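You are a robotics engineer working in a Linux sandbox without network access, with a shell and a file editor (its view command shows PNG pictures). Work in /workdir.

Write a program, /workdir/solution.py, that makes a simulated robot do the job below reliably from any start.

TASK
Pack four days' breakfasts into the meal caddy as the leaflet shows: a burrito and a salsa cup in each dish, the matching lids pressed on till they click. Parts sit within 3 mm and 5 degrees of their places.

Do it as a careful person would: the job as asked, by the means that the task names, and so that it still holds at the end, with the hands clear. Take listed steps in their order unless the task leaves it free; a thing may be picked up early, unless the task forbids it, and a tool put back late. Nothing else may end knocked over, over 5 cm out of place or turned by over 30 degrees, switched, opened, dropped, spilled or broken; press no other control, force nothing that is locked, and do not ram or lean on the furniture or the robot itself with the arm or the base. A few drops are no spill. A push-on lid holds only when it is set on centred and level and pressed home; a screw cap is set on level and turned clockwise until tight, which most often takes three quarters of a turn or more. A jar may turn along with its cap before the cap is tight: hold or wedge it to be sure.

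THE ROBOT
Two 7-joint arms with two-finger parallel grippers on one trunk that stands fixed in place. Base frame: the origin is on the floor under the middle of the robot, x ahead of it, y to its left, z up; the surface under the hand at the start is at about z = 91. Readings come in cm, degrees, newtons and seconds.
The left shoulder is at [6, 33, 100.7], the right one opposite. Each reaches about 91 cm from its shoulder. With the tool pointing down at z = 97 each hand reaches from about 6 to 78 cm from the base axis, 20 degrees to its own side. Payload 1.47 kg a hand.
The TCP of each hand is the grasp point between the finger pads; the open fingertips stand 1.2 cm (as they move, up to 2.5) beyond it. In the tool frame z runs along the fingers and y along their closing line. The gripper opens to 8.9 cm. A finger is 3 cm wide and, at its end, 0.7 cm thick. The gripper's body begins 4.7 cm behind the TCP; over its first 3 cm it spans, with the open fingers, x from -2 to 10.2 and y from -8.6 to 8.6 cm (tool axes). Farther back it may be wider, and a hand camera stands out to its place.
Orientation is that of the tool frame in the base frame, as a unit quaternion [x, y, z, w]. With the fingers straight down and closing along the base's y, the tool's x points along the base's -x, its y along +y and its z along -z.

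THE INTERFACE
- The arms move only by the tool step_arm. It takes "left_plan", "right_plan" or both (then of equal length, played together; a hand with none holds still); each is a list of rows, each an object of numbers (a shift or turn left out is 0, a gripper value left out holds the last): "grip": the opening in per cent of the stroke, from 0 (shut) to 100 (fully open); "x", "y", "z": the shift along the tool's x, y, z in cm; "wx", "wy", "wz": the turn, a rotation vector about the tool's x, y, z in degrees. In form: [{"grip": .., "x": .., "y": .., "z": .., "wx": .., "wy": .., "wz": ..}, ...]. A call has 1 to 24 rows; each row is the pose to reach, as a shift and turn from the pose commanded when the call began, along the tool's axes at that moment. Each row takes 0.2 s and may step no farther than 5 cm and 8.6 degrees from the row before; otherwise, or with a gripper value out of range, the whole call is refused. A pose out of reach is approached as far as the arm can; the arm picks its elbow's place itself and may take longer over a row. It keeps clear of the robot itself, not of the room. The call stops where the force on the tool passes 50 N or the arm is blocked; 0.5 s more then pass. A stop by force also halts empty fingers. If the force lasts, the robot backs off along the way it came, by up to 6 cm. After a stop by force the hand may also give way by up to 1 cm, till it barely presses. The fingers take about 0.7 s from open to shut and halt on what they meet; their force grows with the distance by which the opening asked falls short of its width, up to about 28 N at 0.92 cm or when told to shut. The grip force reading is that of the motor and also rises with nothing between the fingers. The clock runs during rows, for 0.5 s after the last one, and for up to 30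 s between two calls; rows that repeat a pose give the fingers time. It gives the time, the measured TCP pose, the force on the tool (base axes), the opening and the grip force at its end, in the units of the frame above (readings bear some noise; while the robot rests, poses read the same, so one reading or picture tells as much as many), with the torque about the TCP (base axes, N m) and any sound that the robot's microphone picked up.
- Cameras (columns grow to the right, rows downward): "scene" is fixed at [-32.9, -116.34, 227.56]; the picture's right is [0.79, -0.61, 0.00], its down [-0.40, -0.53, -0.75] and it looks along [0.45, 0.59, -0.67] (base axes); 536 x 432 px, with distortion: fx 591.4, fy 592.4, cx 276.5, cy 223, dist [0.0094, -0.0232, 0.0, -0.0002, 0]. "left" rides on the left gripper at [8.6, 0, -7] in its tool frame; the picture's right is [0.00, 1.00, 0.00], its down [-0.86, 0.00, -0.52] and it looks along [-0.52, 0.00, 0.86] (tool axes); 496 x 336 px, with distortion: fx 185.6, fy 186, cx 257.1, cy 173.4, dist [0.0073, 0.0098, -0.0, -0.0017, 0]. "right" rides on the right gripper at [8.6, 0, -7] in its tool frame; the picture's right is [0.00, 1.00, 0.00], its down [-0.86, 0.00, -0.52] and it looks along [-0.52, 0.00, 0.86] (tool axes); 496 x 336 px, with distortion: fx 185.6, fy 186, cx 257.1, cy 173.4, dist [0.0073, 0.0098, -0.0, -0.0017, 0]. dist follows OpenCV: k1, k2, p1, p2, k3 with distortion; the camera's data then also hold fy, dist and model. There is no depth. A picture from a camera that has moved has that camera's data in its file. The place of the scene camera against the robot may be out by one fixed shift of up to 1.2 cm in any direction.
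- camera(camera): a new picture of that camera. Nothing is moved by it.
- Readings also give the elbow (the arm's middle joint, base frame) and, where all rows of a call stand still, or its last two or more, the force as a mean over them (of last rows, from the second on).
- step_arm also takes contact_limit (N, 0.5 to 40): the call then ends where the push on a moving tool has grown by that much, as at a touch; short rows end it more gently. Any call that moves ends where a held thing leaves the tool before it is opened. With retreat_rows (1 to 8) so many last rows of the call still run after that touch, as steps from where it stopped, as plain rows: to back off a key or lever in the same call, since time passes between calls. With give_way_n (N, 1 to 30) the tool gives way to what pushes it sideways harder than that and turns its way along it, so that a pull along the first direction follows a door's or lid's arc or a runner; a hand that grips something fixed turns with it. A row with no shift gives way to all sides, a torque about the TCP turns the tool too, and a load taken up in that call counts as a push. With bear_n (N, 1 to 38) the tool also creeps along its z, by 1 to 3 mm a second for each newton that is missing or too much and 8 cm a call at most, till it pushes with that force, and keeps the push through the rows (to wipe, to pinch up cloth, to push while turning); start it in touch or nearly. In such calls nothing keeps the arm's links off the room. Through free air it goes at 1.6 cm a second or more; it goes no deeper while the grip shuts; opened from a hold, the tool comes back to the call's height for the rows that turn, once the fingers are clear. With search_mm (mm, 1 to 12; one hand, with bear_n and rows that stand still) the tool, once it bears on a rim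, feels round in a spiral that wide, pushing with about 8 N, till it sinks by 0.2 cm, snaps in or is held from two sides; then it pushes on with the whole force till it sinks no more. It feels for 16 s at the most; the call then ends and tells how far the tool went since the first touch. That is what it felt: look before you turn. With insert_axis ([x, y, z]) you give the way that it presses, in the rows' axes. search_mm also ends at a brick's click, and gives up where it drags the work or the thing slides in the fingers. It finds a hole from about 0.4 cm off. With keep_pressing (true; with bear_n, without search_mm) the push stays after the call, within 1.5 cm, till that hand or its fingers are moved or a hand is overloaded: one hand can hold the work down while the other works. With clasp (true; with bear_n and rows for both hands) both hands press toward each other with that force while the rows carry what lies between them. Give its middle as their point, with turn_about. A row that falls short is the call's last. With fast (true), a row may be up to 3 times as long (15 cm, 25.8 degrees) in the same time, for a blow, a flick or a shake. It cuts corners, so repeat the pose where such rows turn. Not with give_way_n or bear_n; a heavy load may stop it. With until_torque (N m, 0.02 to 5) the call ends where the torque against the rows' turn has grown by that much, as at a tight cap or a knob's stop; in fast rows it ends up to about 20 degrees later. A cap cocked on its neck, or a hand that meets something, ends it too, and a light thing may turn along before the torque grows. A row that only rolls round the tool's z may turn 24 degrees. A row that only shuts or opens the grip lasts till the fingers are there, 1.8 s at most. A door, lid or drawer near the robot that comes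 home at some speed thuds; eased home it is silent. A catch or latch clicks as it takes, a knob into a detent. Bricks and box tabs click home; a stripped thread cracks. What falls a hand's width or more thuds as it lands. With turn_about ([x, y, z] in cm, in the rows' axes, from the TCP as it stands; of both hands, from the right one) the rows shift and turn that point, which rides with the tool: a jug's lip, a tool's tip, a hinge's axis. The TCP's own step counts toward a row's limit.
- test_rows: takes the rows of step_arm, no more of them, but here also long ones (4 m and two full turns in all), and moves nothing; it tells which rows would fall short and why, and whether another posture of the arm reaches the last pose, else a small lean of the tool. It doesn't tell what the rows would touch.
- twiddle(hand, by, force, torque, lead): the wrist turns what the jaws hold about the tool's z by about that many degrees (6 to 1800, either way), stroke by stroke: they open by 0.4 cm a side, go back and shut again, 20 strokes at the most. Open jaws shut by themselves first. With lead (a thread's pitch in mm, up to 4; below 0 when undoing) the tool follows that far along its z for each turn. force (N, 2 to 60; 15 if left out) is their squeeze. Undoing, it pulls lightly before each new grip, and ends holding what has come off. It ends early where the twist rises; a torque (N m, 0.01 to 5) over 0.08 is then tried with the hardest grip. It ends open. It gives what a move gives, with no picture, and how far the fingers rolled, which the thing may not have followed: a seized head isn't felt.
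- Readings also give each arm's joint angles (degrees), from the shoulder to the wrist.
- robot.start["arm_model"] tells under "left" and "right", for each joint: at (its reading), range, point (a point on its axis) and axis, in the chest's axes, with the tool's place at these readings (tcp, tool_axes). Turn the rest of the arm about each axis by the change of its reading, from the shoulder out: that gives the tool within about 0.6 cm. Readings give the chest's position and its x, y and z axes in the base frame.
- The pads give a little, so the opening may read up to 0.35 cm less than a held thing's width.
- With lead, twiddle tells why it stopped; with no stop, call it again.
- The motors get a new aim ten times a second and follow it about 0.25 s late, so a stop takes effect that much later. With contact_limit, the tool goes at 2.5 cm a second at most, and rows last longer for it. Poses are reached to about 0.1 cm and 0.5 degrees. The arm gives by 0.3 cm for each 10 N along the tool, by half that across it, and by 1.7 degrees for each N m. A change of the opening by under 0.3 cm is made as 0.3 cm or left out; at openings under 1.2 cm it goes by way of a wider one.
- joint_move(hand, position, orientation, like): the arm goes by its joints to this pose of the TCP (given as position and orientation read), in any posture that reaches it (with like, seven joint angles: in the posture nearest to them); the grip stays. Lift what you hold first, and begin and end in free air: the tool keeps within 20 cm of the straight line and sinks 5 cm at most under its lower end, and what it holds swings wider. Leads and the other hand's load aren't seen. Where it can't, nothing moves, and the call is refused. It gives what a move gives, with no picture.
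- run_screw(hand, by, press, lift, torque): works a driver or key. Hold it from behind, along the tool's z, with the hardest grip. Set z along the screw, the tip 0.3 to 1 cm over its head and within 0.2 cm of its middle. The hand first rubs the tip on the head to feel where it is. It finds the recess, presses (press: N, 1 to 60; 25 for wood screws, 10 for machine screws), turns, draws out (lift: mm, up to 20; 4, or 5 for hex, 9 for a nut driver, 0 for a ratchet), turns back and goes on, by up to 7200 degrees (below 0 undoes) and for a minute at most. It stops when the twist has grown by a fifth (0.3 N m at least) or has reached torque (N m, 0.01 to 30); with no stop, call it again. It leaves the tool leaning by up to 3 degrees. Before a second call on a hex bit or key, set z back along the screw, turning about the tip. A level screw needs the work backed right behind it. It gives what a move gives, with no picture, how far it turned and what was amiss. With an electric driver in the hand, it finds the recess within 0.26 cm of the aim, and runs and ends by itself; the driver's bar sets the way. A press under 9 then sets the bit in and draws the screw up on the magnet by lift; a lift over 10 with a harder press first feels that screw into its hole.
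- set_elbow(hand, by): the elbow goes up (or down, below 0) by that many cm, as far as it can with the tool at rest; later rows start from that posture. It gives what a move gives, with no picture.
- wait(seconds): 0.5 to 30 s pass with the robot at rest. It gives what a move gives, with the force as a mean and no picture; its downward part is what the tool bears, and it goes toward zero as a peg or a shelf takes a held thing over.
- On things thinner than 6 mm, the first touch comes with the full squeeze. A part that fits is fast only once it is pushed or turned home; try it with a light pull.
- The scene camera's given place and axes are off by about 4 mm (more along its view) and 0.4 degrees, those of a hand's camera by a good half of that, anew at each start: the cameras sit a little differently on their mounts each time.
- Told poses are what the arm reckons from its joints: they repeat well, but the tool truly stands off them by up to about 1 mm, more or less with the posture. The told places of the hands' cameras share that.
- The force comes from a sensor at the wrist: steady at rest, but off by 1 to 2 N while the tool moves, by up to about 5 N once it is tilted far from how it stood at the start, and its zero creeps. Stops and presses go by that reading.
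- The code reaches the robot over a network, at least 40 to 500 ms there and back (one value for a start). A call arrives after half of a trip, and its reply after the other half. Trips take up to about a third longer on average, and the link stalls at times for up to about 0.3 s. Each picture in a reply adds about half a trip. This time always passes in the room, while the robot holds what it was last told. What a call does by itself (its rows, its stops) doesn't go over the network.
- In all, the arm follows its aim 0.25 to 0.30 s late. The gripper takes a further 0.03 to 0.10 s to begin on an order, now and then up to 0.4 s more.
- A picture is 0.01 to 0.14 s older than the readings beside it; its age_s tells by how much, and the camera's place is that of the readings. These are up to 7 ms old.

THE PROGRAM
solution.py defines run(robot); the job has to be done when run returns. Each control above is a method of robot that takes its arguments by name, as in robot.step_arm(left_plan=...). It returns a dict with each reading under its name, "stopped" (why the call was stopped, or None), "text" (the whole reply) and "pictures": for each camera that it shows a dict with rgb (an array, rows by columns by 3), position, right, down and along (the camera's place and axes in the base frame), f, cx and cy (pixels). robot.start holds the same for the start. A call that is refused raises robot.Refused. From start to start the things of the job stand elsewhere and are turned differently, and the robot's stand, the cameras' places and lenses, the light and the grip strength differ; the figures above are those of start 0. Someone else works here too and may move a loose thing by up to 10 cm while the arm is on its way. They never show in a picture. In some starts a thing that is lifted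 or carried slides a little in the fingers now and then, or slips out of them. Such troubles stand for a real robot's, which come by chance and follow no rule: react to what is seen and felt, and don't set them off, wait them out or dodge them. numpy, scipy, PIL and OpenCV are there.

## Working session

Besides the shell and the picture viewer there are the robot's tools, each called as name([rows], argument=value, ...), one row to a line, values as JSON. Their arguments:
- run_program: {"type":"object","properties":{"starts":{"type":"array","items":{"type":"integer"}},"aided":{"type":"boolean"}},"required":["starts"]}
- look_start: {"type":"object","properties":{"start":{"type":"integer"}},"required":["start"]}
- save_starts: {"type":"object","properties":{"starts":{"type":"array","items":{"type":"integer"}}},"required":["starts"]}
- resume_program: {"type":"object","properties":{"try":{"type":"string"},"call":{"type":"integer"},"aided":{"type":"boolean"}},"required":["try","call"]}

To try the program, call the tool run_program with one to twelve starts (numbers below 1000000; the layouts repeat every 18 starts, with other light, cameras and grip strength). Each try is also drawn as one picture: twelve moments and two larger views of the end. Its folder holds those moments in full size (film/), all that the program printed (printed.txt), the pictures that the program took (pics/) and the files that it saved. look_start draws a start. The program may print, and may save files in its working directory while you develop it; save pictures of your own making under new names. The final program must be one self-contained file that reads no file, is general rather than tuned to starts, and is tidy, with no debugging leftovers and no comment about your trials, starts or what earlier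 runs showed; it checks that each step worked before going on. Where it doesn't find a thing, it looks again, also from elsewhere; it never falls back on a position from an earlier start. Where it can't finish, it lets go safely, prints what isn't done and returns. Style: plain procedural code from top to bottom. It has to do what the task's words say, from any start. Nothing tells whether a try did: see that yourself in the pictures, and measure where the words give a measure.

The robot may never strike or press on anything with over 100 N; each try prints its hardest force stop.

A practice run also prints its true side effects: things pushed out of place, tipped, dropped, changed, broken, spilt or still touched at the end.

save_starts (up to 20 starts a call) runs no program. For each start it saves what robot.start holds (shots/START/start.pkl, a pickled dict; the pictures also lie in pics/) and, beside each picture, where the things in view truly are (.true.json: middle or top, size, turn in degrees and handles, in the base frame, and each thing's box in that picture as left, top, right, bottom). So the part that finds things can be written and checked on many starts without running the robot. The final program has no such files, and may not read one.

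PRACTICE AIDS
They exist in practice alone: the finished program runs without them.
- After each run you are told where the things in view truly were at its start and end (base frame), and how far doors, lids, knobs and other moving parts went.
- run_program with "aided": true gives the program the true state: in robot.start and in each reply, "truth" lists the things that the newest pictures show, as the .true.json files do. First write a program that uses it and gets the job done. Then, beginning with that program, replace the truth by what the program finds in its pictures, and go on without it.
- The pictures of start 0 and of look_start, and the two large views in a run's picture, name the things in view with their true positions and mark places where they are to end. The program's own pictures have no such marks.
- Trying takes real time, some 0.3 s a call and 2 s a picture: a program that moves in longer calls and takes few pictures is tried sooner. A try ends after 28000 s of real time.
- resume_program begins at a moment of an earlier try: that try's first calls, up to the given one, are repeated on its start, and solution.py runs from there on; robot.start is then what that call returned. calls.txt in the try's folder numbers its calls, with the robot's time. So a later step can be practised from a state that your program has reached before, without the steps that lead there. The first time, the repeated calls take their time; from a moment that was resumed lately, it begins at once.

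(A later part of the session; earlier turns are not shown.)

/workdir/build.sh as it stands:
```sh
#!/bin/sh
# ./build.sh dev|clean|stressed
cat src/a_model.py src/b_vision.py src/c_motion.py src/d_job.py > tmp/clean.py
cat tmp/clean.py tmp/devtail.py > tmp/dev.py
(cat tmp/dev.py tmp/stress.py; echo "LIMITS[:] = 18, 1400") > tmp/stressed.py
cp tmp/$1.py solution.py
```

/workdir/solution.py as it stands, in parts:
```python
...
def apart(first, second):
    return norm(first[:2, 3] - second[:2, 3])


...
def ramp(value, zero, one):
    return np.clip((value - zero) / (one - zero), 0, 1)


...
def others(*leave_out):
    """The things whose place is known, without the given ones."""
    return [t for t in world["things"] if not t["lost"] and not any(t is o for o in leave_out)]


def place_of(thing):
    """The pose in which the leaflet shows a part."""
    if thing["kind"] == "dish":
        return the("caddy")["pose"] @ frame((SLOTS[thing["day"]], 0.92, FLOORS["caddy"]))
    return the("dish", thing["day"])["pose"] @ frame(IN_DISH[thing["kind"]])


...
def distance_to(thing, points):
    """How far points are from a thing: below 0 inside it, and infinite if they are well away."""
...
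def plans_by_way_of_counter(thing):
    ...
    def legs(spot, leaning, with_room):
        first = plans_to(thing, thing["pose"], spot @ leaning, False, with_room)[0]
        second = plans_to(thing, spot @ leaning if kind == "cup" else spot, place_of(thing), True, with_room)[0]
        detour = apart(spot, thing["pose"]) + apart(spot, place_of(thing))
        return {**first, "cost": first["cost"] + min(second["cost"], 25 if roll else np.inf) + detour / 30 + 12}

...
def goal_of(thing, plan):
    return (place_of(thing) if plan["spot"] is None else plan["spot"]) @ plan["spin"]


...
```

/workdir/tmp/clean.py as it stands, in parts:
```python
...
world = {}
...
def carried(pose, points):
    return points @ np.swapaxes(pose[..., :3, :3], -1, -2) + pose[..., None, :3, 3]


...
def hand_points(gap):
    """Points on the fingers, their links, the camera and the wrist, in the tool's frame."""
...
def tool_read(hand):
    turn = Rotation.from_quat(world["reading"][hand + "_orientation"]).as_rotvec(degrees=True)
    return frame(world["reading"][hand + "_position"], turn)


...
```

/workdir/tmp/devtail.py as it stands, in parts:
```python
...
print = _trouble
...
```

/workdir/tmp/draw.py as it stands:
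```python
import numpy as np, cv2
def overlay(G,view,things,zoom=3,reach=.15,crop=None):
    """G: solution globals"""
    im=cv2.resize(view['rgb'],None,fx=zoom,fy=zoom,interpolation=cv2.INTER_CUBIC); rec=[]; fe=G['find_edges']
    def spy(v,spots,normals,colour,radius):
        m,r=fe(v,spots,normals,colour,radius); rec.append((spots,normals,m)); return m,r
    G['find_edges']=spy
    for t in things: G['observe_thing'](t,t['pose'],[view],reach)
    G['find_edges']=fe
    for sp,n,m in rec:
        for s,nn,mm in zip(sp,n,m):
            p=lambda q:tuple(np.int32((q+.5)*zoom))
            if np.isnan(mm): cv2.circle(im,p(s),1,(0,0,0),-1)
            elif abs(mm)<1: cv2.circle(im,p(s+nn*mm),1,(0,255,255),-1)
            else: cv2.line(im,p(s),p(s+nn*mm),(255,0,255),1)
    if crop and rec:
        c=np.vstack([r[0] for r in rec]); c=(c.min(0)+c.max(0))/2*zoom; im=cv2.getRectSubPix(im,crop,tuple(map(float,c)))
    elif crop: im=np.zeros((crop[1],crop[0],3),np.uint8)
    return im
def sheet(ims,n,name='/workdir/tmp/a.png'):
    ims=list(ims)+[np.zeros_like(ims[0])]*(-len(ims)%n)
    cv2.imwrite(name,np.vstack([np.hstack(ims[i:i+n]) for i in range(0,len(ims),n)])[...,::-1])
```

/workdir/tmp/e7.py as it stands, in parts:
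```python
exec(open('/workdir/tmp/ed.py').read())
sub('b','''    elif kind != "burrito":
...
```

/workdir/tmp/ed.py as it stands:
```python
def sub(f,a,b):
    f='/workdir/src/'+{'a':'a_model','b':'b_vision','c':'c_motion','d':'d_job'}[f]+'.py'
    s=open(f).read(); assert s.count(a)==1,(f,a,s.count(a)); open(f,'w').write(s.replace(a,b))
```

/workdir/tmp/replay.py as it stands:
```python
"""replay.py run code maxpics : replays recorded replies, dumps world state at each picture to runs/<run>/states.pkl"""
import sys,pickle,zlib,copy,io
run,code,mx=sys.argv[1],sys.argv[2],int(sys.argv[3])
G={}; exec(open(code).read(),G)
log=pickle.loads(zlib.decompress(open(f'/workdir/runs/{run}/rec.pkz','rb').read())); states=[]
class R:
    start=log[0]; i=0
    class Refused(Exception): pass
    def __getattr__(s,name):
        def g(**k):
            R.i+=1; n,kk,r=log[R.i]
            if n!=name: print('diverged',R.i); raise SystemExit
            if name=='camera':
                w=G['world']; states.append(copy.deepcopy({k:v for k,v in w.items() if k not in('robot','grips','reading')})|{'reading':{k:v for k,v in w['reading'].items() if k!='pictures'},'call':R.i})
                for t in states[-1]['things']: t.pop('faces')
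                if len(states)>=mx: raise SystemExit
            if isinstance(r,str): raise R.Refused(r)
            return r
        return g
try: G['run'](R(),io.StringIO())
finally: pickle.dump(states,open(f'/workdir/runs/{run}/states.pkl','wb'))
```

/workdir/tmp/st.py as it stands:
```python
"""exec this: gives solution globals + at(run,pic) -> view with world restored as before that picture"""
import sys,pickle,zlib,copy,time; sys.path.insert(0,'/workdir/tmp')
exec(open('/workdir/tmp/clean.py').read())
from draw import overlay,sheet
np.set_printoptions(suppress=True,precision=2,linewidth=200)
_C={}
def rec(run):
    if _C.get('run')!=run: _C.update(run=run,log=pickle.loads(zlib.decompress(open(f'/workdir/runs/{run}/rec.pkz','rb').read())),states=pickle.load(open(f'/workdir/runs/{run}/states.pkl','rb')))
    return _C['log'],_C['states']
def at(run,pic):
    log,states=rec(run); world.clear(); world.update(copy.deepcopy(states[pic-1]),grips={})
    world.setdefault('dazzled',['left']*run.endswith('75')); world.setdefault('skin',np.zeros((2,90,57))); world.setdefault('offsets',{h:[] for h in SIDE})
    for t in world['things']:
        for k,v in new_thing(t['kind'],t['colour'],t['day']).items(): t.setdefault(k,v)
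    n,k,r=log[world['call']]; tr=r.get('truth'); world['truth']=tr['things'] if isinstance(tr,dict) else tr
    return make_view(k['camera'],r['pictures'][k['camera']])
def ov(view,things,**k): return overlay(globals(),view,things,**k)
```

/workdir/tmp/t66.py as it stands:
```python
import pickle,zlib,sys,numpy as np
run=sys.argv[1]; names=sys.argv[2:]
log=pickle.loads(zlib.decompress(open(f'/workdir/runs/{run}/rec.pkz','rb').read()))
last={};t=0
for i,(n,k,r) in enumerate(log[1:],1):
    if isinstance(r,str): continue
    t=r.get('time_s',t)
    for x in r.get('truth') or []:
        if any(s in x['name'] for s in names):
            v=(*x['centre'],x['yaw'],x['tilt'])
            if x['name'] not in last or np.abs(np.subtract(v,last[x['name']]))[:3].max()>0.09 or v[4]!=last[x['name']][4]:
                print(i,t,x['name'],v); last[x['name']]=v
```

```bash
cd /workdir; for r in runs/031*; do echo $r; grep "TROUBLE\|SLIDE\|WAYOUT\|FALLEN\|TIPPED\|put .*burrito\|BUG\|find caddy" $r/out.txt | sed 's/\( -\?[01]\.[0-9][0-9]\)\{5,\}//; s/est-true \[[^]]*\]//; s/  */ /g; s/ burrito//; s/dyaw [-0-9.]* //' | cut -c1-90; done
```

```text
runs/031_start100
 17.4 find caddy True (46.48 -5.17 0.00 y2.1 t0.0) 0.93 s0.00 tilt 0
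 194.5 TROUBLE WED: test drop
 209.3 FALLEN WED True (50.44 -6.71 1.60 y2.6 t0.0) tilt 0
 296.2 put WED [ 0.03 -0.01 -0. 0.71] 0.92 tilt 0
 332.1 put TUE [ 0. -0.15 0. -0.3 ] 0.83 tilt 0
 352.8 TROUBLE MON: test drop
 366.5 FALLEN MON True (33.48 -7.41 1.60 y0.6 t0.0) tilt 0
 391.4 TROUBLE THU: test drop
 404.7 FALLEN THU True (56.74 -6.29 3.39 y1.1 t60.3) tilt 57
 404.7 WAYOUT THU (56.74 -6.29 3.39 y1.1 t60.3) [-0.15 8. 0. ]
 421.2 SLIDE THU
 426.6 FALLEN THU True (56.52 1.61 3.46 y2.6 t60.0) tilt 56
 474.1 TIPPED THU -60
 478.3 FALLEN THU True (53.85 16.12 -0.00 y-58.9 t0.0) tilt 0
 478.3 find caddy False (46.38 -5.25 0.00 y2.2 t0.0) s0.00 tilt 0
 483.3 find caddy True (46.87 -7.46 0.00 y-5.1 t0.0) s0.00 tilt 0
 513.4 put THU [ 0.17 -0.16 -0. 0.47] 0.68 tilt 0
 521.9 TROUBLE All four breakfasts are packed and their lids clicked.
runs/031_start102
 16.4 find caddy True (51.03 2.27 0.00 y-92.8 t0.0) 0.88 s0.00 tilt 0
 138.1 TROUBLE MON: test drop
 147.4 FALLEN MON True (49.89 15.12 2.43 y-93.0 t0.5) tilt 0
 158.2 TROUBLE MON: it slipped out of the fingers
 167.0 FALLEN MON True (49.53 15.08 1.60 y-93.8 t0.0) tilt 0
 206.5 put MON [-0.01 -0.06 0. 0.99] 0.92 tilt 0
 231.6 put THU [ 0.06 -0.08 -0. 2.76] 0.74 tilt 0
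 251.2 TROUBLE WED: test drop
 266.4 FALLEN WED True (49.25 -2.05 1.60 y-93.8 t0.0) tilt 0
 282.9 TROUBLE TUE: it slipped out of the fingers
 290.1 FALLEN TUE True (44.02 55.33 0.40 y-85.0 t0.0) tilt 0
 307.5 TROUBLE TUE: test drop
 317.7 FALLEN TUE True (49.75 2.30 2.71 y-93.0 t2.5) tilt 18
 317.7 WAYOUT TUE (49.75 2.30 2.71 y-93.0 t2.5) [-7.99 0.42 0. ]
 331.4 SLIDE TUE
 334.1 FALLEN TUE True (43.22 2.52 2.70 y-92.1 t1.6) tilt 14
 354.4 put TUE [ 0.05 -0.18 0. 3.46] 0.86 tilt 0
 359.8 TROUBLE All four breakfasts are packed and their lids clicked.
runs/031_start103
 19.3 find caddy True (47.06 6.58 -0.00 y-88.2 t0.0) 0.83 s0.00 tilt 0
 165.6 TROUBLE TUE: test drop
 176.5 FALLEN TUE True (45.28 10.61 1.60 y-88.7 t0.0) tilt 0
 206.4 put MON [-0.06 0.04 0. 1.42] 0.92 tilt 0
 226.6 TROUBLE WED: test drop
 239.2 FALLEN WED True (45.43 1.89 1.60 y-87.7 t0.0) tilt 0
 291.1 put WED [0.11 0. 0. 0.38] 0.88 tilt 0
 315.2 TROUBLE THU: test drop
 328.2 FALLEN THU True (46.27 -3.86 3.27 y-88.3 t60.0) tilt 59
 328.2 WAYOUT THU (46.27 -3.86 3.27 y-88.3 t60.0) [-5. -0.15 0. ]
 341.1 SLIDE THU
 344.3 FALLEN THU True (44.63 -4.07 2.99 y-87.7 t60.1) tilt 55
 344.3 WAYOUT THU (44.63 -4.07 2.99 y-87.7 t60.1) [-7.99 -0.32 0. ]
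 359.5 SLIDE THU
 362.6 FALLEN THU True (35.43 -4.16 3.28 y-91.5 t62.3) tilt 61
 414.7 TIPPED THU -60
 418.6 FALLEN THU True (56.12 32.01 0.24 y-82.5 t30.0) tilt 32
 451.1 TIPPED THU -30
 454.7 FALLEN THU True (59.51 35.10 -0.00 y-89.4 t0.0) tilt 0
 485.3 put THU [0.03 0. 0. 0.18] 0.82 tilt 0
 494.2 TROUBLE All four breakfasts are packed and their lids clicked.
runs/031_start88
 16.2 find caddy True (54.12 -2.46 0.00 y-93.1 t0.0) 0.86 s0.00 tilt 0
 159.2 TROUBLE MON: test drop
 169.2 FALLEN MON True (53.35 9.31 2.35 y-92.8 t30.1) tilt 32
 210.4 TIPPED MON -30
 213.8 FALLEN MON True (57.62 28.77 -0.00 y-90.8 t0.0) tilt 0
 239.7 put MON [ 0.11 -0. -0. -0.7 ] 0.89 tilt 0
 266.8 put WED [ 0.15 0.03 -0. 0.23] 0.92 tilt 0
 285.8 TROUBLE TUE: test drop
 298.0 FALLEN TUE True (52.90 1.73 1.60 y-92.0 t0.0) tilt 0
 339.6 put TUE [-0.07 -0. 0. 1.02] 0.92 tilt 0
 354.9 TROUBLE THU: test drop
 369.2 FALLEN THU True (52.98 -11.04 2.88 y-92.8 t3.6) tilt 15
 416.4 put THU [-0.11 0.1 -0. -0.15] 0.82 tilt 0
 424.8 TROUBLE All four breakfasts are packed and their lids clicked.
```

```bash
cd /workdir && python3 tmp/t66.py 031_start100 "meal caddy" | tail -5; awk '$1>=426 && $1<=479' runs/031_start100/out.txt | cut -c1-150 | grep -v follow; cat > tmp/t70.py <<'EOF'
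import pickle,zlib,sys
log=pickle.loads(zlib.decompress(open(f'/workdir/runs/{sys.argv[1]}/rec.pkz','rb').read()))
for i,(n,k,r) in enumerate(log[1:],1):
    if n in('step_arm','joint_move') and not isinstance(r,str) and float(sys.argv[2])<=r['time_s']<=float(sys.argv[3]):
        h=k.get('hand') or ('left' if 'left_plan' in k else 'right')
        print(i,r['time_s'],h[0],len(k.get(h+'_plan',[])),r[h+'_position'],r[h+'_finger_gap'],r[h+'_grip_force'],r[h+'_wrist_force'],[round(x) for x in r[h+'_joint angles']],r[h+'_elbow'][2],str(r['stopped'])[:20])
EOF
python3 tmp/t70.py 031_start100 426 479
```

```text
1 3.0 meal caddy (46.3, -5.4, 93.2, 2.0, 0)
220 474.1 meal caddy (46.8, -6.9, 93.2, -3.0, 0)
221 476.6 meal caddy (46.8, -7.6, 93.2, -5.0, 0)
 426.6   pic 47 call 208
 426.6   roll -60 est-true [ 0.06  0.17 -0.04] dyaw 0.6 tilt 56
 426.6 FALLEN THU burrito True (56.52 1.61 3.46 y2.6 t60.0) 0.14 0.15 0.05 0.12 0.10 0.05 est-true [ 0.06  0.17 -0.04] dyaw 0.6 tilt 56
 426.6 PLAN THU burrito try 5 right cost 59.5 take (54.32 1.31 6.64 y-87.1 t159.0) put (54.36 14.42 4.32 y-150.0 t135.0) RELAY -60
 454.5   pic 48 call 211
 454.5   roll -60 est-true [0.06 0.13 0.05] dyaw 0.4 tilt 56
 459.5   gap 4.25 -> 4.33 0.4 N
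 461.3   gap 4.13 -> 4.26 2.2 N
 463.3   gap 4.01 -> 4.26 5.4 N
 472.9   gap 5.00 -> 4.98 0.1 N
 474.1 TIPPED THU burrito -60
 476.6   pic 49 call 222
 478.3   pic 50 call 224
 478.3   roll 0 est-true [ 0.05  0.12 -0.  ] dyaw 0.1 tilt 0
 478.3 FALLEN THU burrito True (53.85 16.12 -0.00 y-58.9 t0.0) 0.00 0.00 0.00 0.00 0.00 0.95 est-true [ 0.05  0.12 -0.  ] dyaw 0.1 tilt 0
 478.3   DOUBT WED dish 0.86
 478.3 find caddy False (46.38 -5.25 0.00 y2.2 t0.0) 0.07 0.13 0.13 0.07 0.12 0.08 s0.00 est-true [-0.42  2.35  0.05] dyaw 7.2 tilt 0
207 426.6 r 2 [47.57, 2.64, 106.92] 8.85 0.0 [-0.7, -0.1, -0.1] [-38, -22, 77, 114, 1, 47, 42] 128.29 None
210 454.5 r 13 [53.09, 1.12, 102.55] 5.97 0.1 [-0.6, 0.0, -0.3] [-28, 13, 67, 107, -7, 48, -55] 128.7 None
212 457.9 r 10 [54.33, 1.09, 97.67] 4.83 0.1 [-0.3, 0.0, -0.5] [-24, 19, 62, 110, -12, 41, -53] 127.6 None
213 459.5 r 4 [54.32, 1.09, 97.68] 4.33 0.4 [-0.1, 0.0, -0.2] [-24, 19, 62, 110, -12, 41, -53] 127.6 None
214 461.3 r 4 [54.36, 1.09, 97.7] 4.26 2.2 [1.1, 0.2, 0.4] [-24, 19, 62, 110, -12, 41, -53] 127.6 None
215 463.3 r 4 [54.36, 1.09, 97.68] 4.26 5.4 [1.7, -0.1, 0.5] [-24, 19, 62, 110, -13, 40, -53] 127.61 None
216 464.7 r 3 [54.26, 1.19, 102.73] 4.26 5.1 [-0.5, 0.2, -1.6] [-26, 15, 65, 105, -8, 48, -55] 128.31 None
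217 468.0 r 12 [55.87, 11.42, 99.01] 4.14 3.8 [-1.5, 0.1, -1.9] [-12, 36, 56, 95, 16, 40, -1] 122.59 None
218 471.8 r 24 [54.44, 14.34, 94.84] 4.14 3.8 [-1.6, 0.3, -1.0] [-7, 40, 54, 97, 13, 33, 0] 121.12 stopped in row 14 (r
219 472.9 r 1 [54.44, 14.35, 94.89] 4.98 0.1 [-1.7, 0.8, 0.3] [-7, 40, 54, 97, 13, 33, 0] 121.2 None
220 474.1 r 2 [56.89, 10.06, 100.83] 4.83 0.1 [-2.6, 4.9, 1.0] [-13, 36, 56, 92, 14, 44, -1] 122.8 None
221 476.6 r 8 [52.41, 15.4, 104.93] 8.85 0.1 [-0.2, -0.6, 0.1] [37, 26, 23, 79, -40, 64, 70] 124.99 None
223 478.3 r 2 [45.01, 16.64, 106.96] 8.85 0.0 [-0.4, -0.6, 0.6] [40, 19, 25, 86, -39, 67, 75] 126.9 None
```

```bash
cd /workdir && cat > tmp/t75.py <<'EOF'
exec(open('/workdir/tmp/st.py').read())
log=pickle.loads(zlib.decompress(open('/workdir/runs/031_start100/rec.pkz','rb').read()))
for i in (217,218,219,220,221):
    n,k,r=log[i]; world['reading']=r; T=tool_read('right'); P=carried(T,hand_points(5)); o=np.argsort(P[:,2])
    near=P[P[:,1]<7.5]
    print(i,'axes x',T[:3,0],'z',T[:3,2],'lowest',P[o[0]],'lowest near caddy',near[np.argmin(near[:,2])] if len(near) else None,r['right_wrist_force'],r['right_torque'],r.get('heard'),'| left',r['left_position'],r['left_wrist_force'])
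print(log[220][2]['text'][:300])
for i in (219,220,221):
    tr=log[i][2]['truth']; tr=tr['things'] if isinstance(tr,dict) else tr
    print([(t['name'][:9],t['centre'],t['tilt']) for t in tr if 'blue burrito' in t['name'] or 'chilled' in t['name'] and t['centre'][1]>5])
EOF
python3 tmp/t75.py
```

```text
217 axes x [0.93 0.3  0.23] z [-0.06  0.71 -0.7 ] lowest [55.53 10.56 94.89] lowest near caddy [56.22  6.74 96.67] [-1.5, 0.1, -1.9] [0.08, -0.15, -0.15] None | left [43.99, 48.02, 115.99] [0.3, 0.1, -0.7]
218 axes x [0.93 0.3  0.23] z [-0.05  0.7  -0.71] lowest [54.14 13.45 90.73] lowest near caddy [55.35  6.12 93.25] [-1.6, 0.3, -1.0] [0.08, -0.18, -0.16] None | left [43.99, 48.01, 116.0] [0.5, -0.1, -0.5]
219 axes x [0.93 0.3  0.23] z [-0.05  0.7  -0.71] lowest [54.14 13.46 90.78] lowest near caddy [55.35  6.13 93.28] [-1.7, 0.8, 0.3] [0.16, -0.13, -0.16] None | left [43.99, 48.01, 116.0] [0.2, -0.1, -0.8]
220 axes x [0.92 0.31 0.23] z [-0.05  0.7  -0.71] lowest [56.6   9.16 96.72] lowest near caddy [56.91  7.3  97.95] [-2.6, 4.9, 1.0] [0.06, -0.16, -0.11] None | left [43.99, 48.02, 116.0] [0.1, 0.0, -0.5]
221 axes x [ 0.86 -0.01  0.51] z [ 0.51 -0.01 -0.86] lowest [ 52.34  18.59 102.18] lowest near caddy None [-0.2, -0.6, 0.1] [0.07, -0.02, 0.04] None | left [43.98, 48.02, 116.0] [0.2, 0.2, -0.5]
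time_s: 474.1
left_position: [43.99, 48.02, 116.0]
left_orientation: [0.964, 0.002, 0.267, 0.0]
left_wrist_force: [0.1, 0.0, -0.5]
left_torque: [0.01, -0.01, -0.01]
left_finger_gap: 5.93
left_grip_force: 0.1
left_joint angles: [-28.2, -34.0, -0.2, 127.0, 16.2, 60.1, -32.9]
left_elbow: [-4.61, 27.32,
[('blue burr', [59.3, -3.8, 93.3], 0), ('chilled b', [53.8, 16.0, 92.8], 0)]
[('blue burr', [60.2, -7.2, 96.1], 17), ('chilled b', [53.8, 16.0, 92.8], 0)]
[('blue burr', [59.8, -7.7, 93.3], 0), ('chilled b', [53.8, 16.0, 92.8], 0)]
```

```bash
cd /workdir && cat > tmp/e1.py <<'EOF'
exec(open('/workdir/tmp/ed.py').read())
sub('c', '''        detour = apart(spot, thing["pose"]) + apart(spot, place_of(thing))
''', '''        if roll and with_room:
            hand = carried(goal_of(thing, first) @ first["grip"], hand_points(first["width"] + 0.7))
            first["cost"] += 25 * ramp(min(distance_to(t, hand).min() for t in others(thing)), 2.5, 0.5)
        detour = apart(spot, thing["pose"]) + apart(spot, place_of(thing))
''')
EOF
python3 tmp/e1.py && ./build.sh stressed && cat tmp/t32.py && timeout 500 python3 tmp/replay.py 031_start100 runs/031_start100/solution.py 48
```

```text
exec(open('/workdir/tmp/st.py').read())
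def pp(T): return '(%.2f %.2f %.2f y%.1f t%.1f)' % (*T[:2, 3], T[2, 3] - 91, yaw_of(T), np.degrees(np.arccos(np.clip(T[2, 2], -1, 1))))
for run,pics,kind,day in (('027_start95',(37,38),'burrito',3),):
    views=[at(run,p) for p in pics]; thing=the(kind,day)
    print(run,find_fallen(thing,views),pp(thing['pose']),'roll',roll_of(kind,thing['pose']),'way',way_out(thing))
    r=roll_of(kind,thing['pose']); c=grip_costs(thing,r,thing['pose']); i=np.unravel_index(c.argmin(),c.shape); print('  best grip',c.min(),grips_for(kind,r)[1][i[2]])
    p=plans_to(thing,thing['pose'],place_of(thing),True)[0]; print('  direct',p['cost'],pp(p['start']@p['grip']))
    p=min(plans_by_way_of_counter(thing),key=lambda p:p['cost']); print('  relay',p['cost'],pp(p['start']@p['grip']))
WED burrito: test drop
MON burrito: test drop
THU burrito: test drop
```

```bash
cd /workdir && sed -i "s/('027_start95',(37,38),'burrito',3)/('031_start100',(46,47),'burrito',3)/; s/print('  relay',p\['cost'\],/print('  relay',p['cost'],pp(goal_of(thing,p)@p['grip']),/" tmp/t32.py && time python3 tmp/t32.py
```

```text
031_start100 True (56.52 1.61 3.46 y2.6 t60.0) roll -60 way [0. 0. 0.]
  best grip 0.6100231271770545 [10.   0.   1.1  0. ]
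  direct inf (54.95 1.86 6.42 y-87.4 t158.7)
  relay 59.86389941547656 (59.86 14.11 4.06 y180.0 t138.0) (54.38 1.58 6.30 y92.9 t166.9)
real	0m19.388s
user	0m19.708s
sys	0m0.152s
```

```bash
cd /workdir && ./build.sh stressed && cp -r src tmp/src032 && python3 -c "import solution"
```

```text
(no output)
```

run_program(starts=[92,94,95,104,105,106,107,108], aided=true)

```text
start 92: the program ran to its end; ended at 1245 s after 643 calls; force stops 0; side effects: none; picture: runs/032_start92/film.png
truly, at the start (base frame, cm): meal caddy middle [61.2, -7.2, 93.2], turned -80.0 degrees; red burrito dish middle [70.8, 51.7, 92.1], turned -99.0 degrees; yellow burrito dish middle [66.1, 20.3, 92.1], turned -90.0 degrees; green burrito dish middle [76.4, 39.5, 92.1], turned 77.0 degrees; blue burrito dish middle [70.8, 29.3, 92.1], turned -96.0 degrees; chilled burrito middle [45.7, 46.0, 93.2], turned 2.0 degrees; chilled burrito middle [45.8, 38.7, 93.2], turned -2.0 degrees; chilled burrito middle [45.8, 31.4, 93.2], turned 1.0 degrees; chilled burrito middle [45.8, 24.1, 93.2], turned -1.0 degrees; red salsa cup middle [52.6, -34.4, 92.7], turned 23.0 degrees; green salsa cup middle [42.6, -36.2, 92.7], turned -57.0 degrees; red salsa cup middle [51.5, -44.1, 92.7], turned -177.0 degrees; green salsa cup middle [40.3, -55.1, 92.7], turned -32.0 degrees; red dome lid middle [67.2, -41.5, 92.7], turned -93.0 degrees; yellow dome lid middle [57.1, -63.2, 92.7], turned -97.0 degrees; green dome lid middle [68.3, -33.3, 92.7], turned -89.0 degrees
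truly, at the end (base frame, cm): meal caddy middle [61.2, -7.2, 93.2], turned -80.0 degrees; red burrito dish middle [59.9, 5.6, 93.3], turned -80.0 degrees; yellow burrito dish middle [61.5, -2.9, 93.3], turned -80.0 degrees; green burrito dish middle [63.0, -11.1, 93.3], turned -80.0 degrees; blue burrito dish middle [64.5, -19.7, 93.3], turned -79.0 degrees; chilled burrito middle [62.0, -20.2, 94.4], turned 10.0 degrees; chilled burrito middle [58.9, -3.2, 94.4], turned 10.0 degrees; chilled burrito middle [57.4, 5.1, 94.4], turned 10.0 degrees; chilled burrito middle [60.4, -11.8, 94.4], turned 10.0 degrees; red salsa cup middle [66.3, 6.8, 94.3], turned 130.0 degrees; green salsa cup middle [67.9, -1.7, 94.3], turned 73.0 degrees; red salsa cup middle [69.5, -9.9, 94.3], turned -2.0 degrees; green salsa cup middle [71.1, -18.5, 94.3], turned 34.0 degrees; red dome lid middle [59.9, 5.6, 95.5], turned -80.0 degrees; yellow dome lid middle [61.5, -2.9, 95.5], turned -80.0 degrees; green dome lid middle [63.0, -11.1, 95.5], turned -80.0 degrees
THU dish: it slipped out of the fingers
MON burrito: it slipped out of the fingers
TUE burrito: it slipped out of the fingers
WED burrito: it slipped out of the fingers
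THU cup: it slipped out of the fingers
WED cup: it slipped out of the fingers
TUE cup: it slipped out of the fingers
MON cup: it slipped out of the fingers
MON cup: it slipped out of the fingers
WED lid: it slipped out of the fingers
THU cup: it slipped out of the fingers
THU lid: it slipped out of the fingers
All four breakfasts are packed and their lids clicked.

start 94: the program ran to its end; ended at 821 s after 527 calls; force stops 0; side effects: none; picture: runs/032_start94/film.png
truly, at the start (base frame, cm): meal caddy middle [54.5, 9.7, 93.2], turned -175.0 degrees; red burrito dish middle [67.2, 50.3, 92.1], turned -88.0 degrees; yellow burrito dish middle [65.3, 29.6, 92.1], turned -98.0 degrees; green burrito dish middle [66.1, 64.0, 92.1], turned 60.0 degrees; blue burrito dish middle [67.7, 40.9, 92.1], turned -94.0 degrees; chilled burrito middle [46.8, 54.8, 93.2], turned 0.0 degrees; chilled burrito middle [46.6, 47.5, 93.2], turned -4.0 degrees; chilled burrito middle [46.4, 40.2, 93.2], turned -1.0 degrees; chilled burrito middle [46.2, 32.9, 93.2], turned -3.0 degrees; red salsa cup middle [49.7, -22.1, 92.7], turned 177.0 degrees; green salsa cup middle [45.6, -29.0, 92.7], turned -56.0 degrees; red salsa cup middle [45.9, -51.2, 92.7], turned -104.0 degrees; green salsa cup middle [53.5, -31.0, 92.7], turned -80.0 degrees; red dome lid middle [73.4, -26.3, 92.7], turned -95.0 degrees; yellow dome lid middle [61.5, -45.5, 92.7], turned -103.0 degrees; green dome lid middle [64.5, -15.7, 92.7], turned -88.0 degrees
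truly, at the end (base frame, cm): meal caddy middle [54.5, 9.7, 93.2], turned -175.0 degrees; red burrito dish middle [67.4, 9.9, 93.3], turned -175.0 degrees; yellow burrito dish middle [58.8, 9.1, 93.3], turned -175.0 degrees; green burrito dish middle [50.4, 8.3, 93.3], turned -175.0 degrees; blue burrito dish middle [41.7, 7.6, 93.3], turned -175.0 degrees; chilled burrito middle [50.1, 10.9, 94.4], turned -85.0 degrees; chilled burrito middle [41.5, 10.3, 94.4], turned -84.0 degrees; chilled burrito middle [67.1, 12.3, 94.4], turned -85.0 degrees; chilled burrito middle [58.6, 11.6, 94.4], turned -84.0 degrees; red salsa cup middle [68.0, 3.4, 94.3], turned 145.0 degrees; green salsa cup middle [59.4, 2.5, 94.3], turned 10.0 degrees; red salsa cup middle [50.9, 1.8, 94.3], turned -8.0 degrees; green salsa cup middle [42.4, 1.1, 94.3], turned -28.0 degrees; red dome lid middle [67.4, 9.9, 95.5], turned -175.0 degrees; yellow dome lid middle [58.8, 9.1, 95.5], turned -175.0 degrees; green dome lid middle [50.4, 8.3, 95.5], turned -175.0 degrees
THU dish: it slipped out of the fingers
THU burrito: it slipped out of the fingers
WED burrito: it slipped out of the fingers
WED burrito: it slipped out of the fingers
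MON cup: it slipped out of the fingers
WED lid: it slipped out of the fingers
TUE lid: it slipped out of the fingers
MON lid: it slipped out of the fingers
All four breakfasts are packed and their lids clicked.

start 95: the program ran to its end; ended at 974 s after 536 calls; force stops 0; side effects: none; picture: runs/032_start95/film.png
truly, at the start (base frame, cm): meal caddy middle [60.8, -7.8, 93.2], turned -87.0 degrees; red burrito dish middle [69.7, 37.6, 92.1], turned -88.0 degrees; yellow burrito dish middle [68.0, 18.5, 92.1], turned -90.0 degrees; green burrito dish middle [73.1, 52.2, 92.1], turned 43.0 degrees; blue burrito dish middle [70.9, 26.3, 92.1], turned -92.0 degrees; chilled burrito middle [49.1, 43.0, 93.2], turned -1.0 degrees; chilled burrito middle [48.7, 35.7, 93.2], turned -5.0 degrees; chilled burrito middle [48.3, 28.4, 93.2], turned -2.0 degrees; chilled burrito middle [47.9, 21.2, 93.2], turned -4.0 degrees; red salsa cup middle [48.1, -32.8, 92.7], turned -72.0 degrees; green salsa cup middle [48.2, -41.2, 92.7], turned -145.0 degrees; red salsa cup middle [49.5, -59.9, 92.7], turned -158.0 degrees; green salsa cup middle [41.6, -59.1, 92.7], turned -3.0 degrees; red dome lid middle [77.3, -42.1, 92.7], turned -96.0 degrees; yellow dome lid middle [73.2, -59.6, 92.7], turned -92.0 degrees; green dome lid middle [70.8, -32.9, 92.7], turned -90.0 degrees
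truly, at the end (base frame, cm): meal caddy middle [60.8, -7.8, 93.2], turned -87.0 degrees; red burrito dish middle [61.1, 5.2, 93.3], turned -87.0 degrees; yellow burrito dish middle [61.6, -3.5, 93.3], turned -87.0 degrees; green burrito dish middle [62.1, -12.1, 93.3], turned -87.0 degrees; blue burrito dish middle [62.4, -20.6, 93.3], turned -87.0 degrees; chilled burrito middle [58.5, 4.9, 94.4], turned 1.0 degrees; chilled burrito middle [59.0, -3.7, 94.4], turned 3.0 degrees; chilled burrito middle [59.5, -20.5, 94.4], turned 4.0 degrees; chilled burrito middle [59.6, -12.3, 94.4], turned 3.0 degrees; red salsa cup middle [67.6, 5.6, 94.3], turned -38.0 degrees; green salsa cup middle [68.1, -3.1, 94.3], turned -109.0 degrees; red salsa cup middle [68.6, -11.7, 94.3], turned -109.0 degrees; green salsa cup middle [68.9, -19.9, 94.3], turned 51.0 degrees; red dome lid middle [61.1, 5.2, 95.5], turned -87.0 degrees; yellow dome lid middle [61.6, -3.5, 95.5], turned -87.0 degrees; green dome lid middle [62.1, -12.1, 95.5], turned -87.0 degrees
WED dish: it slipped out of the fingers
WED burrito: it slipped out of the fingers
THU cup: it slipped out of the fingers
WED lid: it slipped out of the fingers
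MON lid: it slipped out of the fingers
All four breakfasts are packed and their lids clicked.

start 104: the program ran to its end; ended at 1401 s after 986 calls; force stops 0; side effects: prep dish green is still touched; picture: runs/032_start104/film.png
truly, at the start (base frame, cm): meal caddy middle [57.6, 2.9, 93.2], turned -95.0 degrees; red burrito dish middle [69.7, 45.4, 92.1], turned -85.0 degrees; yellow burrito dish middle [61.6, 27.4, 92.1], turned -92.0 degrees; green burrito dish middle [66.4, 61.9, 92.1], turned 174.0 degrees; blue burrito dish middle [68.4, 36.3, 92.1], turned -88.0 degrees; chilled burrito middle [43.0, 55.6, 93.2], turned -1.0 degrees; chilled burrito middle [42.6, 48.4, 93.2], turned -5.0 degrees; chilled burrito middle [42.2, 41.1, 93.2], turned -2.0 degrees; chilled burrito middle [41.8, 33.8, 93.2], turned -4.0 degrees; red salsa cup middle [48.8, -33.8, 92.7], turned -10.0 degrees; green salsa cup middle [47.5, -51.0, 92.7], turned 100.0 degrees; red salsa cup middle [38.7, -11.8, 92.7], turned -14.0 degrees; green salsa cup middle [39.0, -51.3, 92.7], turned 133.0 degrees; red dome lid middle [65.1, -32.9, 92.7], turned -90.0 degrees; yellow dome lid middle [73.5, -51.2, 92.7], turned 80.0 degrees; green dome lid middle [60.7, -23.6, 92.7], turned -85.0 degrees
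truly, at the end (base frame, cm): meal caddy middle [57.1, 0.2, 93.2], turned -96.0 degrees; red burrito dish middle [58.9, 14.1, 94.2], turned -94.0 degrees; yellow burrito dish middle [58.2, 5.7, 94.2], turned -94.0 degrees; green burrito dish middle [57.7, -3.7, 93.8], turned -97.0 degrees; blue burrito dish middle [56.8, -12.7, 93.3], turned -96.0 degrees; chilled burrito middle [43.0, 55.6, 93.2], turned -1.0 degrees; chilled burrito middle [54.9, -3.8, 94.8], turned -6.0 degrees; chilled burrito middle [42.2, 41.1, 93.2], turned -2.0 degrees; chilled burrito middle [41.8, 33.8, 93.2], turned -4.0 degrees; red salsa cup middle [48.8, -33.8, 92.7], turned -10.0 degrees; green salsa cup middle [47.5, -51.0, 92.7], turned 100.0 degrees; red salsa cup middle [38.7, -11.8, 92.7], turned -14.0 degrees; green salsa cup middle [39.0, -51.3, 92.7], turned 133.0 degrees; red dome lid middle [65.1, -32.9, 92.7], turned -90.0 degrees; yellow dome lid middle [73.5, -51.2, 92.7], turned 80.0 degrees; green dome lid middle [60.7, -23.6, 92.7], turned -85.0 degrees
MON dish: it slipped out of the fingers
TUE dish: it slipped out of the fingers
MON dish: the fingers met something on the way down
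MON dish: the fingers met something on the way down
WED burrito: its dish is out of place
WED burrito: the fingers met something on the way down
WED burrito: the fingers met something on the way down
DEV ABORT

start 105: the program ran to its end; ended at 938 s after 555 calls; force stops 0; side effects: none; picture: runs/032_start105/film.png
truly, at the start (base frame, cm): meal caddy middle [53.7, -6.7, 93.2], turned -95.0 degrees; red burrito dish middle [64.3, 35.2, 92.1], turned -95.0 degrees; yellow burrito dish middle [56.4, 18.3, 92.1], turned -90.0 degrees; green burrito dish middle [63.0, 45.9, 92.1], turned 69.0 degrees; blue burrito dish middle [58.0, 27.2, 92.1], turned -90.0 degrees; chilled burrito middle [36.9, 46.0, 93.2], turned 1.0 degrees; chilled burrito middle [36.8, 38.7, 93.2], turned -3.0 degrees; chilled burrito middle [37.8, 31.7, 93.2], turned -1.0 degrees; chilled burrito middle [36.6, 24.1, 93.2], turned -2.0 degrees; red salsa cup middle [33.2, -7.0, 92.7], turned -154.0 degrees; green salsa cup middle [34.6, -40.5, 92.7], turned -48.0 degrees; red salsa cup middle [37.9, -67.1, 92.7], turned -44.0 degrees; green salsa cup middle [43.3, -56.8, 92.7], turned -173.0 degrees; red dome lid middle [55.2, -41.8, 92.7], turned -94.0 degrees; yellow dome lid middle [60.8, -62.3, 92.7], turned 64.0 degrees; green dome lid middle [56.2, -32.3, 92.7], turned -89.0 degrees
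truly, at the end (base frame, cm): meal caddy middle [53.7, -6.7, 93.2], turned -95.0 degrees; red burrito dish middle [55.9, 6.1, 93.3], turned -95.0 degrees; yellow burrito dish middle [55.1, -2.4, 93.3], turned -95.0 degrees; green burrito dish middle [54.3, -11.1, 93.3], turned -95.0 degrees; blue burrito dish middle [53.7, -19.7, 93.3], turned -95.0 degrees; chilled burrito middle [52.4, -2.3, 94.4], turned -3.0 degrees; chilled burrito middle [53.3, 6.1, 94.4], turned -6.0 degrees; chilled burrito middle [51.0, -19.6, 94.4], turned -6.0 degrees; chilled burrito middle [51.7, -10.8, 94.4], turned -7.0 degrees; red salsa cup middle [62.4, 5.4, 94.3], turned -134.0 degrees; green salsa cup middle [61.6, -3.0, 94.3], turned -9.0 degrees; red salsa cup middle [60.8, -11.7, 94.3], turned 25.0 degrees; green salsa cup middle [60.1, -20.2, 94.3], turned 144.0 degrees; red dome lid middle [55.9, 6.1, 95.5], turned -95.0 degrees; yellow dome lid middle [55.1, -2.4, 95.5], turned -95.0 degrees; green dome lid middle [54.3, -11.0, 95.6], turned -95.0 degrees
MON dish: it slipped out of the fingers
TUE dish: it slipped out of the fingers
MON burrito: it slipped out of the fingers
WED burrito: it slipped out of the fingers
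THU burrito: it slipped out of the fingers
THU cup: it slipped out of the fingers
MON cup: it slipped out of the fingers
MON lid: it slipped out of the fingers
TUE lid: it slipped out of the fingers
All four breakfasts are packed and their lids clicked.

start 106: the program ran to its end; ended at 1049 s after 611 calls; force stops 0; side effects: none; picture: runs/032_start106/film.png
truly, at the start (base frame, cm): meal caddy middle [54.1, -2.5, 93.2], turned -93.0 degrees; red burrito dish middle [66.1, 43.4, 92.1], turned -109.0 degrees; yellow burrito dish middle [66.4, 24.3, 92.1], turned 95.0 degrees; green burrito dish middle [60.8, 32.8, 92.1], turned -90.0 degrees; blue burrito dish middle [72.7, 58.2, 92.1], turned -60.0 degrees; chilled burrito middle [41.1, 49.5, 93.2], turned 5.0 degrees; chilled burrito middle [41.5, 42.2, 93.2], turned 1.0 degrees; chilled burrito middle [41.9, 34.9, 93.2], turned 4.0 degrees; chilled burrito middle [42.3, 27.6, 93.2], turned 2.0 degrees; red salsa cup middle [37.9, 0.5, 92.7], turned -90.0 degrees; green salsa cup middle [43.6, -50.8, 92.7], turned -156.0 degrees; red salsa cup middle [48.8, -36.5, 92.7], turned 87.0 degrees; green salsa cup middle [39.9, -58.4, 92.7], turned -129.0 degrees; red dome lid middle [64.4, -36.7, 92.7], turned -95.0 degrees; yellow dome lid middle [64.1, -57.4, 92.7], turned -68.0 degrees; green dome lid middle [62.5, -27.5, 92.7], turned -90.0 degrees
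truly, at the end (base frame, cm): meal caddy middle [54.1, -2.5, 93.2], turned -93.0 degrees; red burrito dish middle [55.8, 10.4, 93.3], turned -93.0 degrees; yellow burrito dish middle [55.4, 1.8, 93.3], turned -93.0 degrees; green burrito dish middle [54.9, -6.8, 93.3], turned -93.0 degrees; blue burrito dish middle [54.4, -15.5, 93.3], turned -93.0 degrees; chilled burrito middle [52.3, -6.5, 94.4], turned -2.0 degrees; chilled burrito middle [52.9, 1.9, 94.4], turned -3.0 degrees; chilled burrito middle [53.2, 10.6, 94.4], turned -3.0 degrees; chilled burrito middle [51.7, -15.5, 94.4], turned -4.0 degrees; red salsa cup middle [61.4, -7.0, 94.3], turned -110.0 degrees; red salsa cup middle [62.3, 10.1, 94.3], turned 130.0 degrees; green salsa cup middle [60.8, -15.9, 94.3], turned -89.0 degrees; red dome lid middle [55.8, 10.4, 95.5], turned -93.0 degrees; yellow dome lid middle [55.4, 1.8, 95.5], turned -93.0 degrees; green dome lid middle [54.9, -6.8, 95.5], turned -93.0 degrees; blue dome lid middle [54.4, -15.5, 95.5], turned -93.0 degrees
WED dish: it slipped out of the fingers
WED dish: it slipped out of the fingers
MON dish: it slipped out of the fingers
THU dish: it slipped out of the fingers
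TUE dish: it slipped out of the fingers
MON dish: it slipped out of the fingers
THU cup: it slipped out of the fingers
MON cup: it slipped out of the fingers
WED lid: it slipped out of the fingers
THU lid: it slipped out of the fingers
TUE lid: it slipped out of the fingers
All four breakfasts are packed and their lids clicked.

start 107: the program ran to its end; ended at 1180 s after 571 calls; force stops 0; side effects: none; picture: runs/032_start107/film.png
truly, at the start (base frame, cm): meal caddy middle [50.1, -2.4, 93.2], turned -89.0 degrees; red burrito dish middle [72.6, 44.5, 92.1], turned -80.0 degrees; yellow burrito dish middle [64.5, 24.6, 92.1], turned -89.0 degrees; green burrito dish middle [71.8, 56.2, 92.1], turned -109.0 degrees; blue burrito dish middle [67.7, 32.7, 92.1], turned -93.0 degrees; chilled burrito middle [42.8, 46.5, 93.2], turned 6.0 degrees; chilled burrito middle [43.3, 39.2, 93.2], turned 2.0 degrees; chilled burrito middle [43.8, 31.9, 93.2], turned 5.0 degrees; chilled burrito middle [44.3, 24.6, 93.2], turned 3.0 degrees; red salsa cup middle [46.0, -29.6, 92.7], turned -103.0 degrees; green salsa cup middle [45.3, -38.3, 92.7], turned 46.0 degrees; red salsa cup middle [46.0, -50.1, 92.7], turned -147.0 degrees; green salsa cup middle [40.1, -58.7, 92.7], turned -17.0 degrees; red dome lid middle [70.5, -37.2, 92.7], turned -83.0 degrees; yellow dome lid middle [54.4, -59.0, 92.7], turned -95.0 degrees; green dome lid middle [59.9, -26.6, 92.7], turned -91.0 degrees
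truly, at the end (base frame, cm): meal caddy middle [50.1, -2.4, 93.2], turned -89.0 degrees; red burrito dish middle [51.0, 10.5, 93.3], turned -89.0 degrees; yellow burrito dish middle [51.1, 1.9, 93.3], turned -89.0 degrees; green burrito dish middle [51.1, -6.6, 93.3], turned -89.0 degrees; blue burrito dish middle [51.4, -15.2, 93.3], turned -89.0 degrees; chilled burrito middle [48.4, -6.6, 94.4], turned 2.0 degrees; chilled burrito middle [48.7, -15.2, 94.4], turned 2.0 degrees; chilled burrito middle [48.4, 1.9, 94.4], turned 1.0 degrees; chilled burrito middle [48.5, 10.2, 94.4], turned 1.0 degrees; red salsa cup middle [57.6, -6.5, 94.3], turned -34.0 degrees; green salsa cup middle [57.6, 2.0, 94.3], turned 77.0 degrees; red salsa cup middle [57.4, 10.6, 94.3], turned -71.0 degrees; green salsa cup middle [57.9, -15.2, 94.3], turned 91.0 degrees; red dome lid middle [51.0, 10.5, 95.5], turned -89.0 degrees; yellow dome lid middle [51.1, 1.9, 95.5], turned -89.0 degrees; green dome lid middle [51.1, -6.6, 95.5], turned -89.0 degrees
TUE dish: it slipped out of the fingers
THU dish: it slipped out of the fingers
WED dish: it slipped out of the fingers
THU burrito: it slipped out of the fingers
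WED cup: it slipped out of the fingers
THU cup: it slipped out of the fingers
THU lid: it slipped out of the fingers
WED lid: it slipped out of the fingers
All four breakfasts are packed and their lids clicked.

start 108: the program ran to its end; ended at 1154 s after 586 calls; force stops 0; side effects: none; picture: runs/032_start108/film.png
truly, at the start (base frame, cm): meal caddy middle [43.2, 4.0, 93.2], turned -88.0 degrees; red burrito dish middle [58.7, 44.3, 92.1], turned -89.0 degrees; yellow burrito dish middle [57.8, 29.1, 92.1], turned -95.0 degrees; green burrito dish middle [66.4, 56.6, 92.1], turned 90.0 degrees; blue burrito dish middle [58.0, 37.2, 92.1], turned -90.0 degrees; chilled burrito middle [37.3, 56.6, 93.2], turned 6.0 degrees; chilled burrito middle [37.7, 49.3, 93.2], turned 2.0 degrees; chilled burrito middle [38.2, 42.0, 93.2], turned 5.0 degrees; chilled burrito middle [38.7, 34.7, 93.2], turned 3.0 degrees; red salsa cup middle [33.3, -28.4, 92.7], turned -171.0 degrees; green salsa cup middle [32.9, -36.9, 92.7], turned -164.0 degrees; red salsa cup middle [37.9, -52.3, 92.7], turned 163.0 degrees; green salsa cup middle [39.9, -20.0, 92.7], turned 151.0 degrees; red dome lid middle [49.9, -31.9, 92.7], turned -84.0 degrees; yellow dome lid middle [59.1, -51.2, 92.7], turned -89.0 degrees; green dome lid middle [62.3, -22.9, 92.7], turned -91.0 degrees
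truly, at the end (base frame, cm): meal caddy middle [43.2, 4.0, 93.2], turned -88.0 degrees; red burrito dish middle [43.9, 16.9, 93.3], turned -88.0 degrees; yellow burrito dish middle [44.2, 8.4, 93.3], turned -88.0 degrees; green burrito dish middle [44.5, -0.2, 93.3], turned -88.0 degrees; blue burrito dish middle [44.7, -8.9, 93.3], turned -88.0 degrees; chilled burrito middle [41.9, -0.1, 94.4], turned 3.0 degrees; chilled burrito middle [41.6, 8.5, 94.4], turned 1.0 degrees; chilled burrito middle [42.5, -9.3, 94.7], turned 2.0 degrees; chilled burrito middle [41.2, 16.5, 94.4], turned 2.0 degrees; red salsa cup middle [51.0, 0.1, 94.3], turned -158.0 degrees; green salsa cup middle [51.2, -8.7, 94.3], turned -85.0 degrees; red salsa cup middle [50.4, 17.1, 94.3], turned -121.0 degrees; green salsa cup middle [50.8, 8.6, 94.3], turned -134.0 degrees; red dome lid middle [43.9, 16.9, 95.5], turned -88.0 degrees; yellow dome lid middle [44.2, 8.4, 95.5], turned -88.0 degrees; green dome lid middle [44.5, -0.2, 95.5], turned -88.0 degrees
TUE dish: it slipped out of the fingers
WED dish: it slipped out of the fingers
THU burrito: it slipped out of the fingers
TUE burrito: it slipped out of the fingers
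TUE cup: it slipped out of the fingers
TUE cup: it slipped out of the fingers
THU cup: it slipped out of the fingers
THU lid: it slipped out of the fingers
MON lid: it slipped out of the fingers
All four breakfasts are packed and their lids clicked.
```

```bash
cd /workdir; grep -c BUG runs/032*/out.txt | tr '\n' ' '; grep "TROUBLE\|SLIDE\|WAYOUT\|FALLEN\|TIPPED\|put \|BUG\|find caddy\|lower" runs/032_start104/out.txt | grep -v PLAN | sed 's/\( -\?[01]\.[0-9][0-9]\)\{5,\}//; s/est-true/e/; s/  */ /g; s/dyaw [-0-9.]* //; s/\(touch\|free\) .*/\1/' | cut -c1-110 | head -48
```

```text
runs/032_start104/out.txt:0 runs/032_start105/out.txt:0 runs/032_start106/out.txt:0 runs/032_start107/out.txt:0 runs/032_start108/out.txt:0 runs/032_start92/out.txt:0 runs/032_start94/out.txt:0 runs/032_start95/out.txt:0  16.5 find caddy True (57.78 2.91 0.00 y-95.4 t0.0) 0.84 s0.00 e [0.18 0.01 0.05] tilt 0
 45.8 lower 0.46 touch
 53.9 lower 0.01 touch
 58.6 put THU dish [-0.03 0.01 0. 0.15] 0.62 e [-0.04 -0.03 -0. ] tilt 0
 70.4 TROUBLE MON dish: it slipped out of the fingers
 79.7 FALLEN MON dish True (62.52 23.94 1.32 y-95.4 t25.5) e [-0.04 -0.03 0.11] tilt 28
 79.7 WAYOUT MON dish (62.52 23.94 1.32 y-95.4 t25.5) [-1.93 -1.59 0. ]
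 94.3 SLIDE MON dish
 97.4 FALLEN MON dish True (61.60 22.26 0.00 y-96.3 t0.0) e [ 0. -0.04 0. ] tilt 0
 97.4 find caddy True (56.95 1.24 0.00 y-94.6 t0.0) 0.92 s0.00 e [ 0.05 -0.06 0.05] tilt 0
 121.5 lower -0.01 touch
 126.2 put WED dish [-0.02 0.08 -0. -0.12] 0.96 e [-0.01 -0.04 0. ] tilt 0
 126.2 WAYOUT MON dish (61.60 22.26 0.00 y-96.3 t0.0) [ 1.56 -1.95 0. ]
 136.3 SLIDE MON dish
 139.3 FALLEN MON dish True (63.09 20.89 0.00 y-96.3 t0.0) e [ 0.09 -0.01 0. ] tilt 0
 139.3 WAYOUT TUE dish (61.68 27.35 0.00 y-92.1 t0.0) [-1.7 1.83 0. ]
 151.7 SLIDE TUE dish
 155.6 FALLEN TUE dish True (60.16 31.29 0.00 y-95.1 t0.0) e [ 0.06 -0.01 0. ] tilt 0
 169.6 TROUBLE TUE dish: it slipped out of the fingers
 178.8 FALLEN TUE dish True (59.77 23.06 2.32 y-94.0 t4.3) e [ 0.04 -0.02 0.12] tilt 0
 178.8 WAYOUT TUE dish (59.77 23.06 2.32 y-94.0 t4.3) [0.17 2.49 0. ]
 191.5 SLIDE TUE dish
 194.1 FALLEN TUE dish True (59.93 25.40 2.34 y-93.9 t1.7) e [ 0.01 -0.08 0.14] tilt 0
 211.5 lower 0.93 touch
 219.6 lower 0.93 touch
 226.2 lower 0.93 touch
 233.3 lower 0.9 touch
 240.3 lower 0.95 touch
 246.8 lower 0.94 touch
 254.0 lower 0.93 touch
 258.5 put TUE dish LOST [ 0.01 -0.02 -0. -0.01] 0.37 e [ 0.04 0. -0.9 ] tilt 0
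 261.7 FALLEN TUE dish True (58.09 5.32 2.49 y-94.1 t6.8) e [-0.09 -0.06 0.38] tilt 0
 277.9 lower 0.96 touch
 285.9 lower 0.97 touch
 293.8 lower 0.89 touch
 300.6 lower 0.72 touch
 307.1 lower 0.8 touch
 314.9 lower 0.89 touch
 321.3 lower 0.9 touch
 325.2 put TUE dish LOST [ 0.05 -0.02 -0. -0.09] 0.47 e [-0.07 -0.03 -0.9 ] tilt 0
 328.5 FALLEN TUE dish True (58.13 5.40 2.45 y-94.6 t4.3) e [-0.15 -0.02 0.34] tilt 0
 344.8 lower 0.94 touch
 351.1 lower 0.91 touch
 358.9 lower 0.96 touch
 367.2 lower 0.83 touch
 375.1 lower 0.94 touch
 381.3 lower 0.94 touch
 389.2 lower 0.93 touch
```

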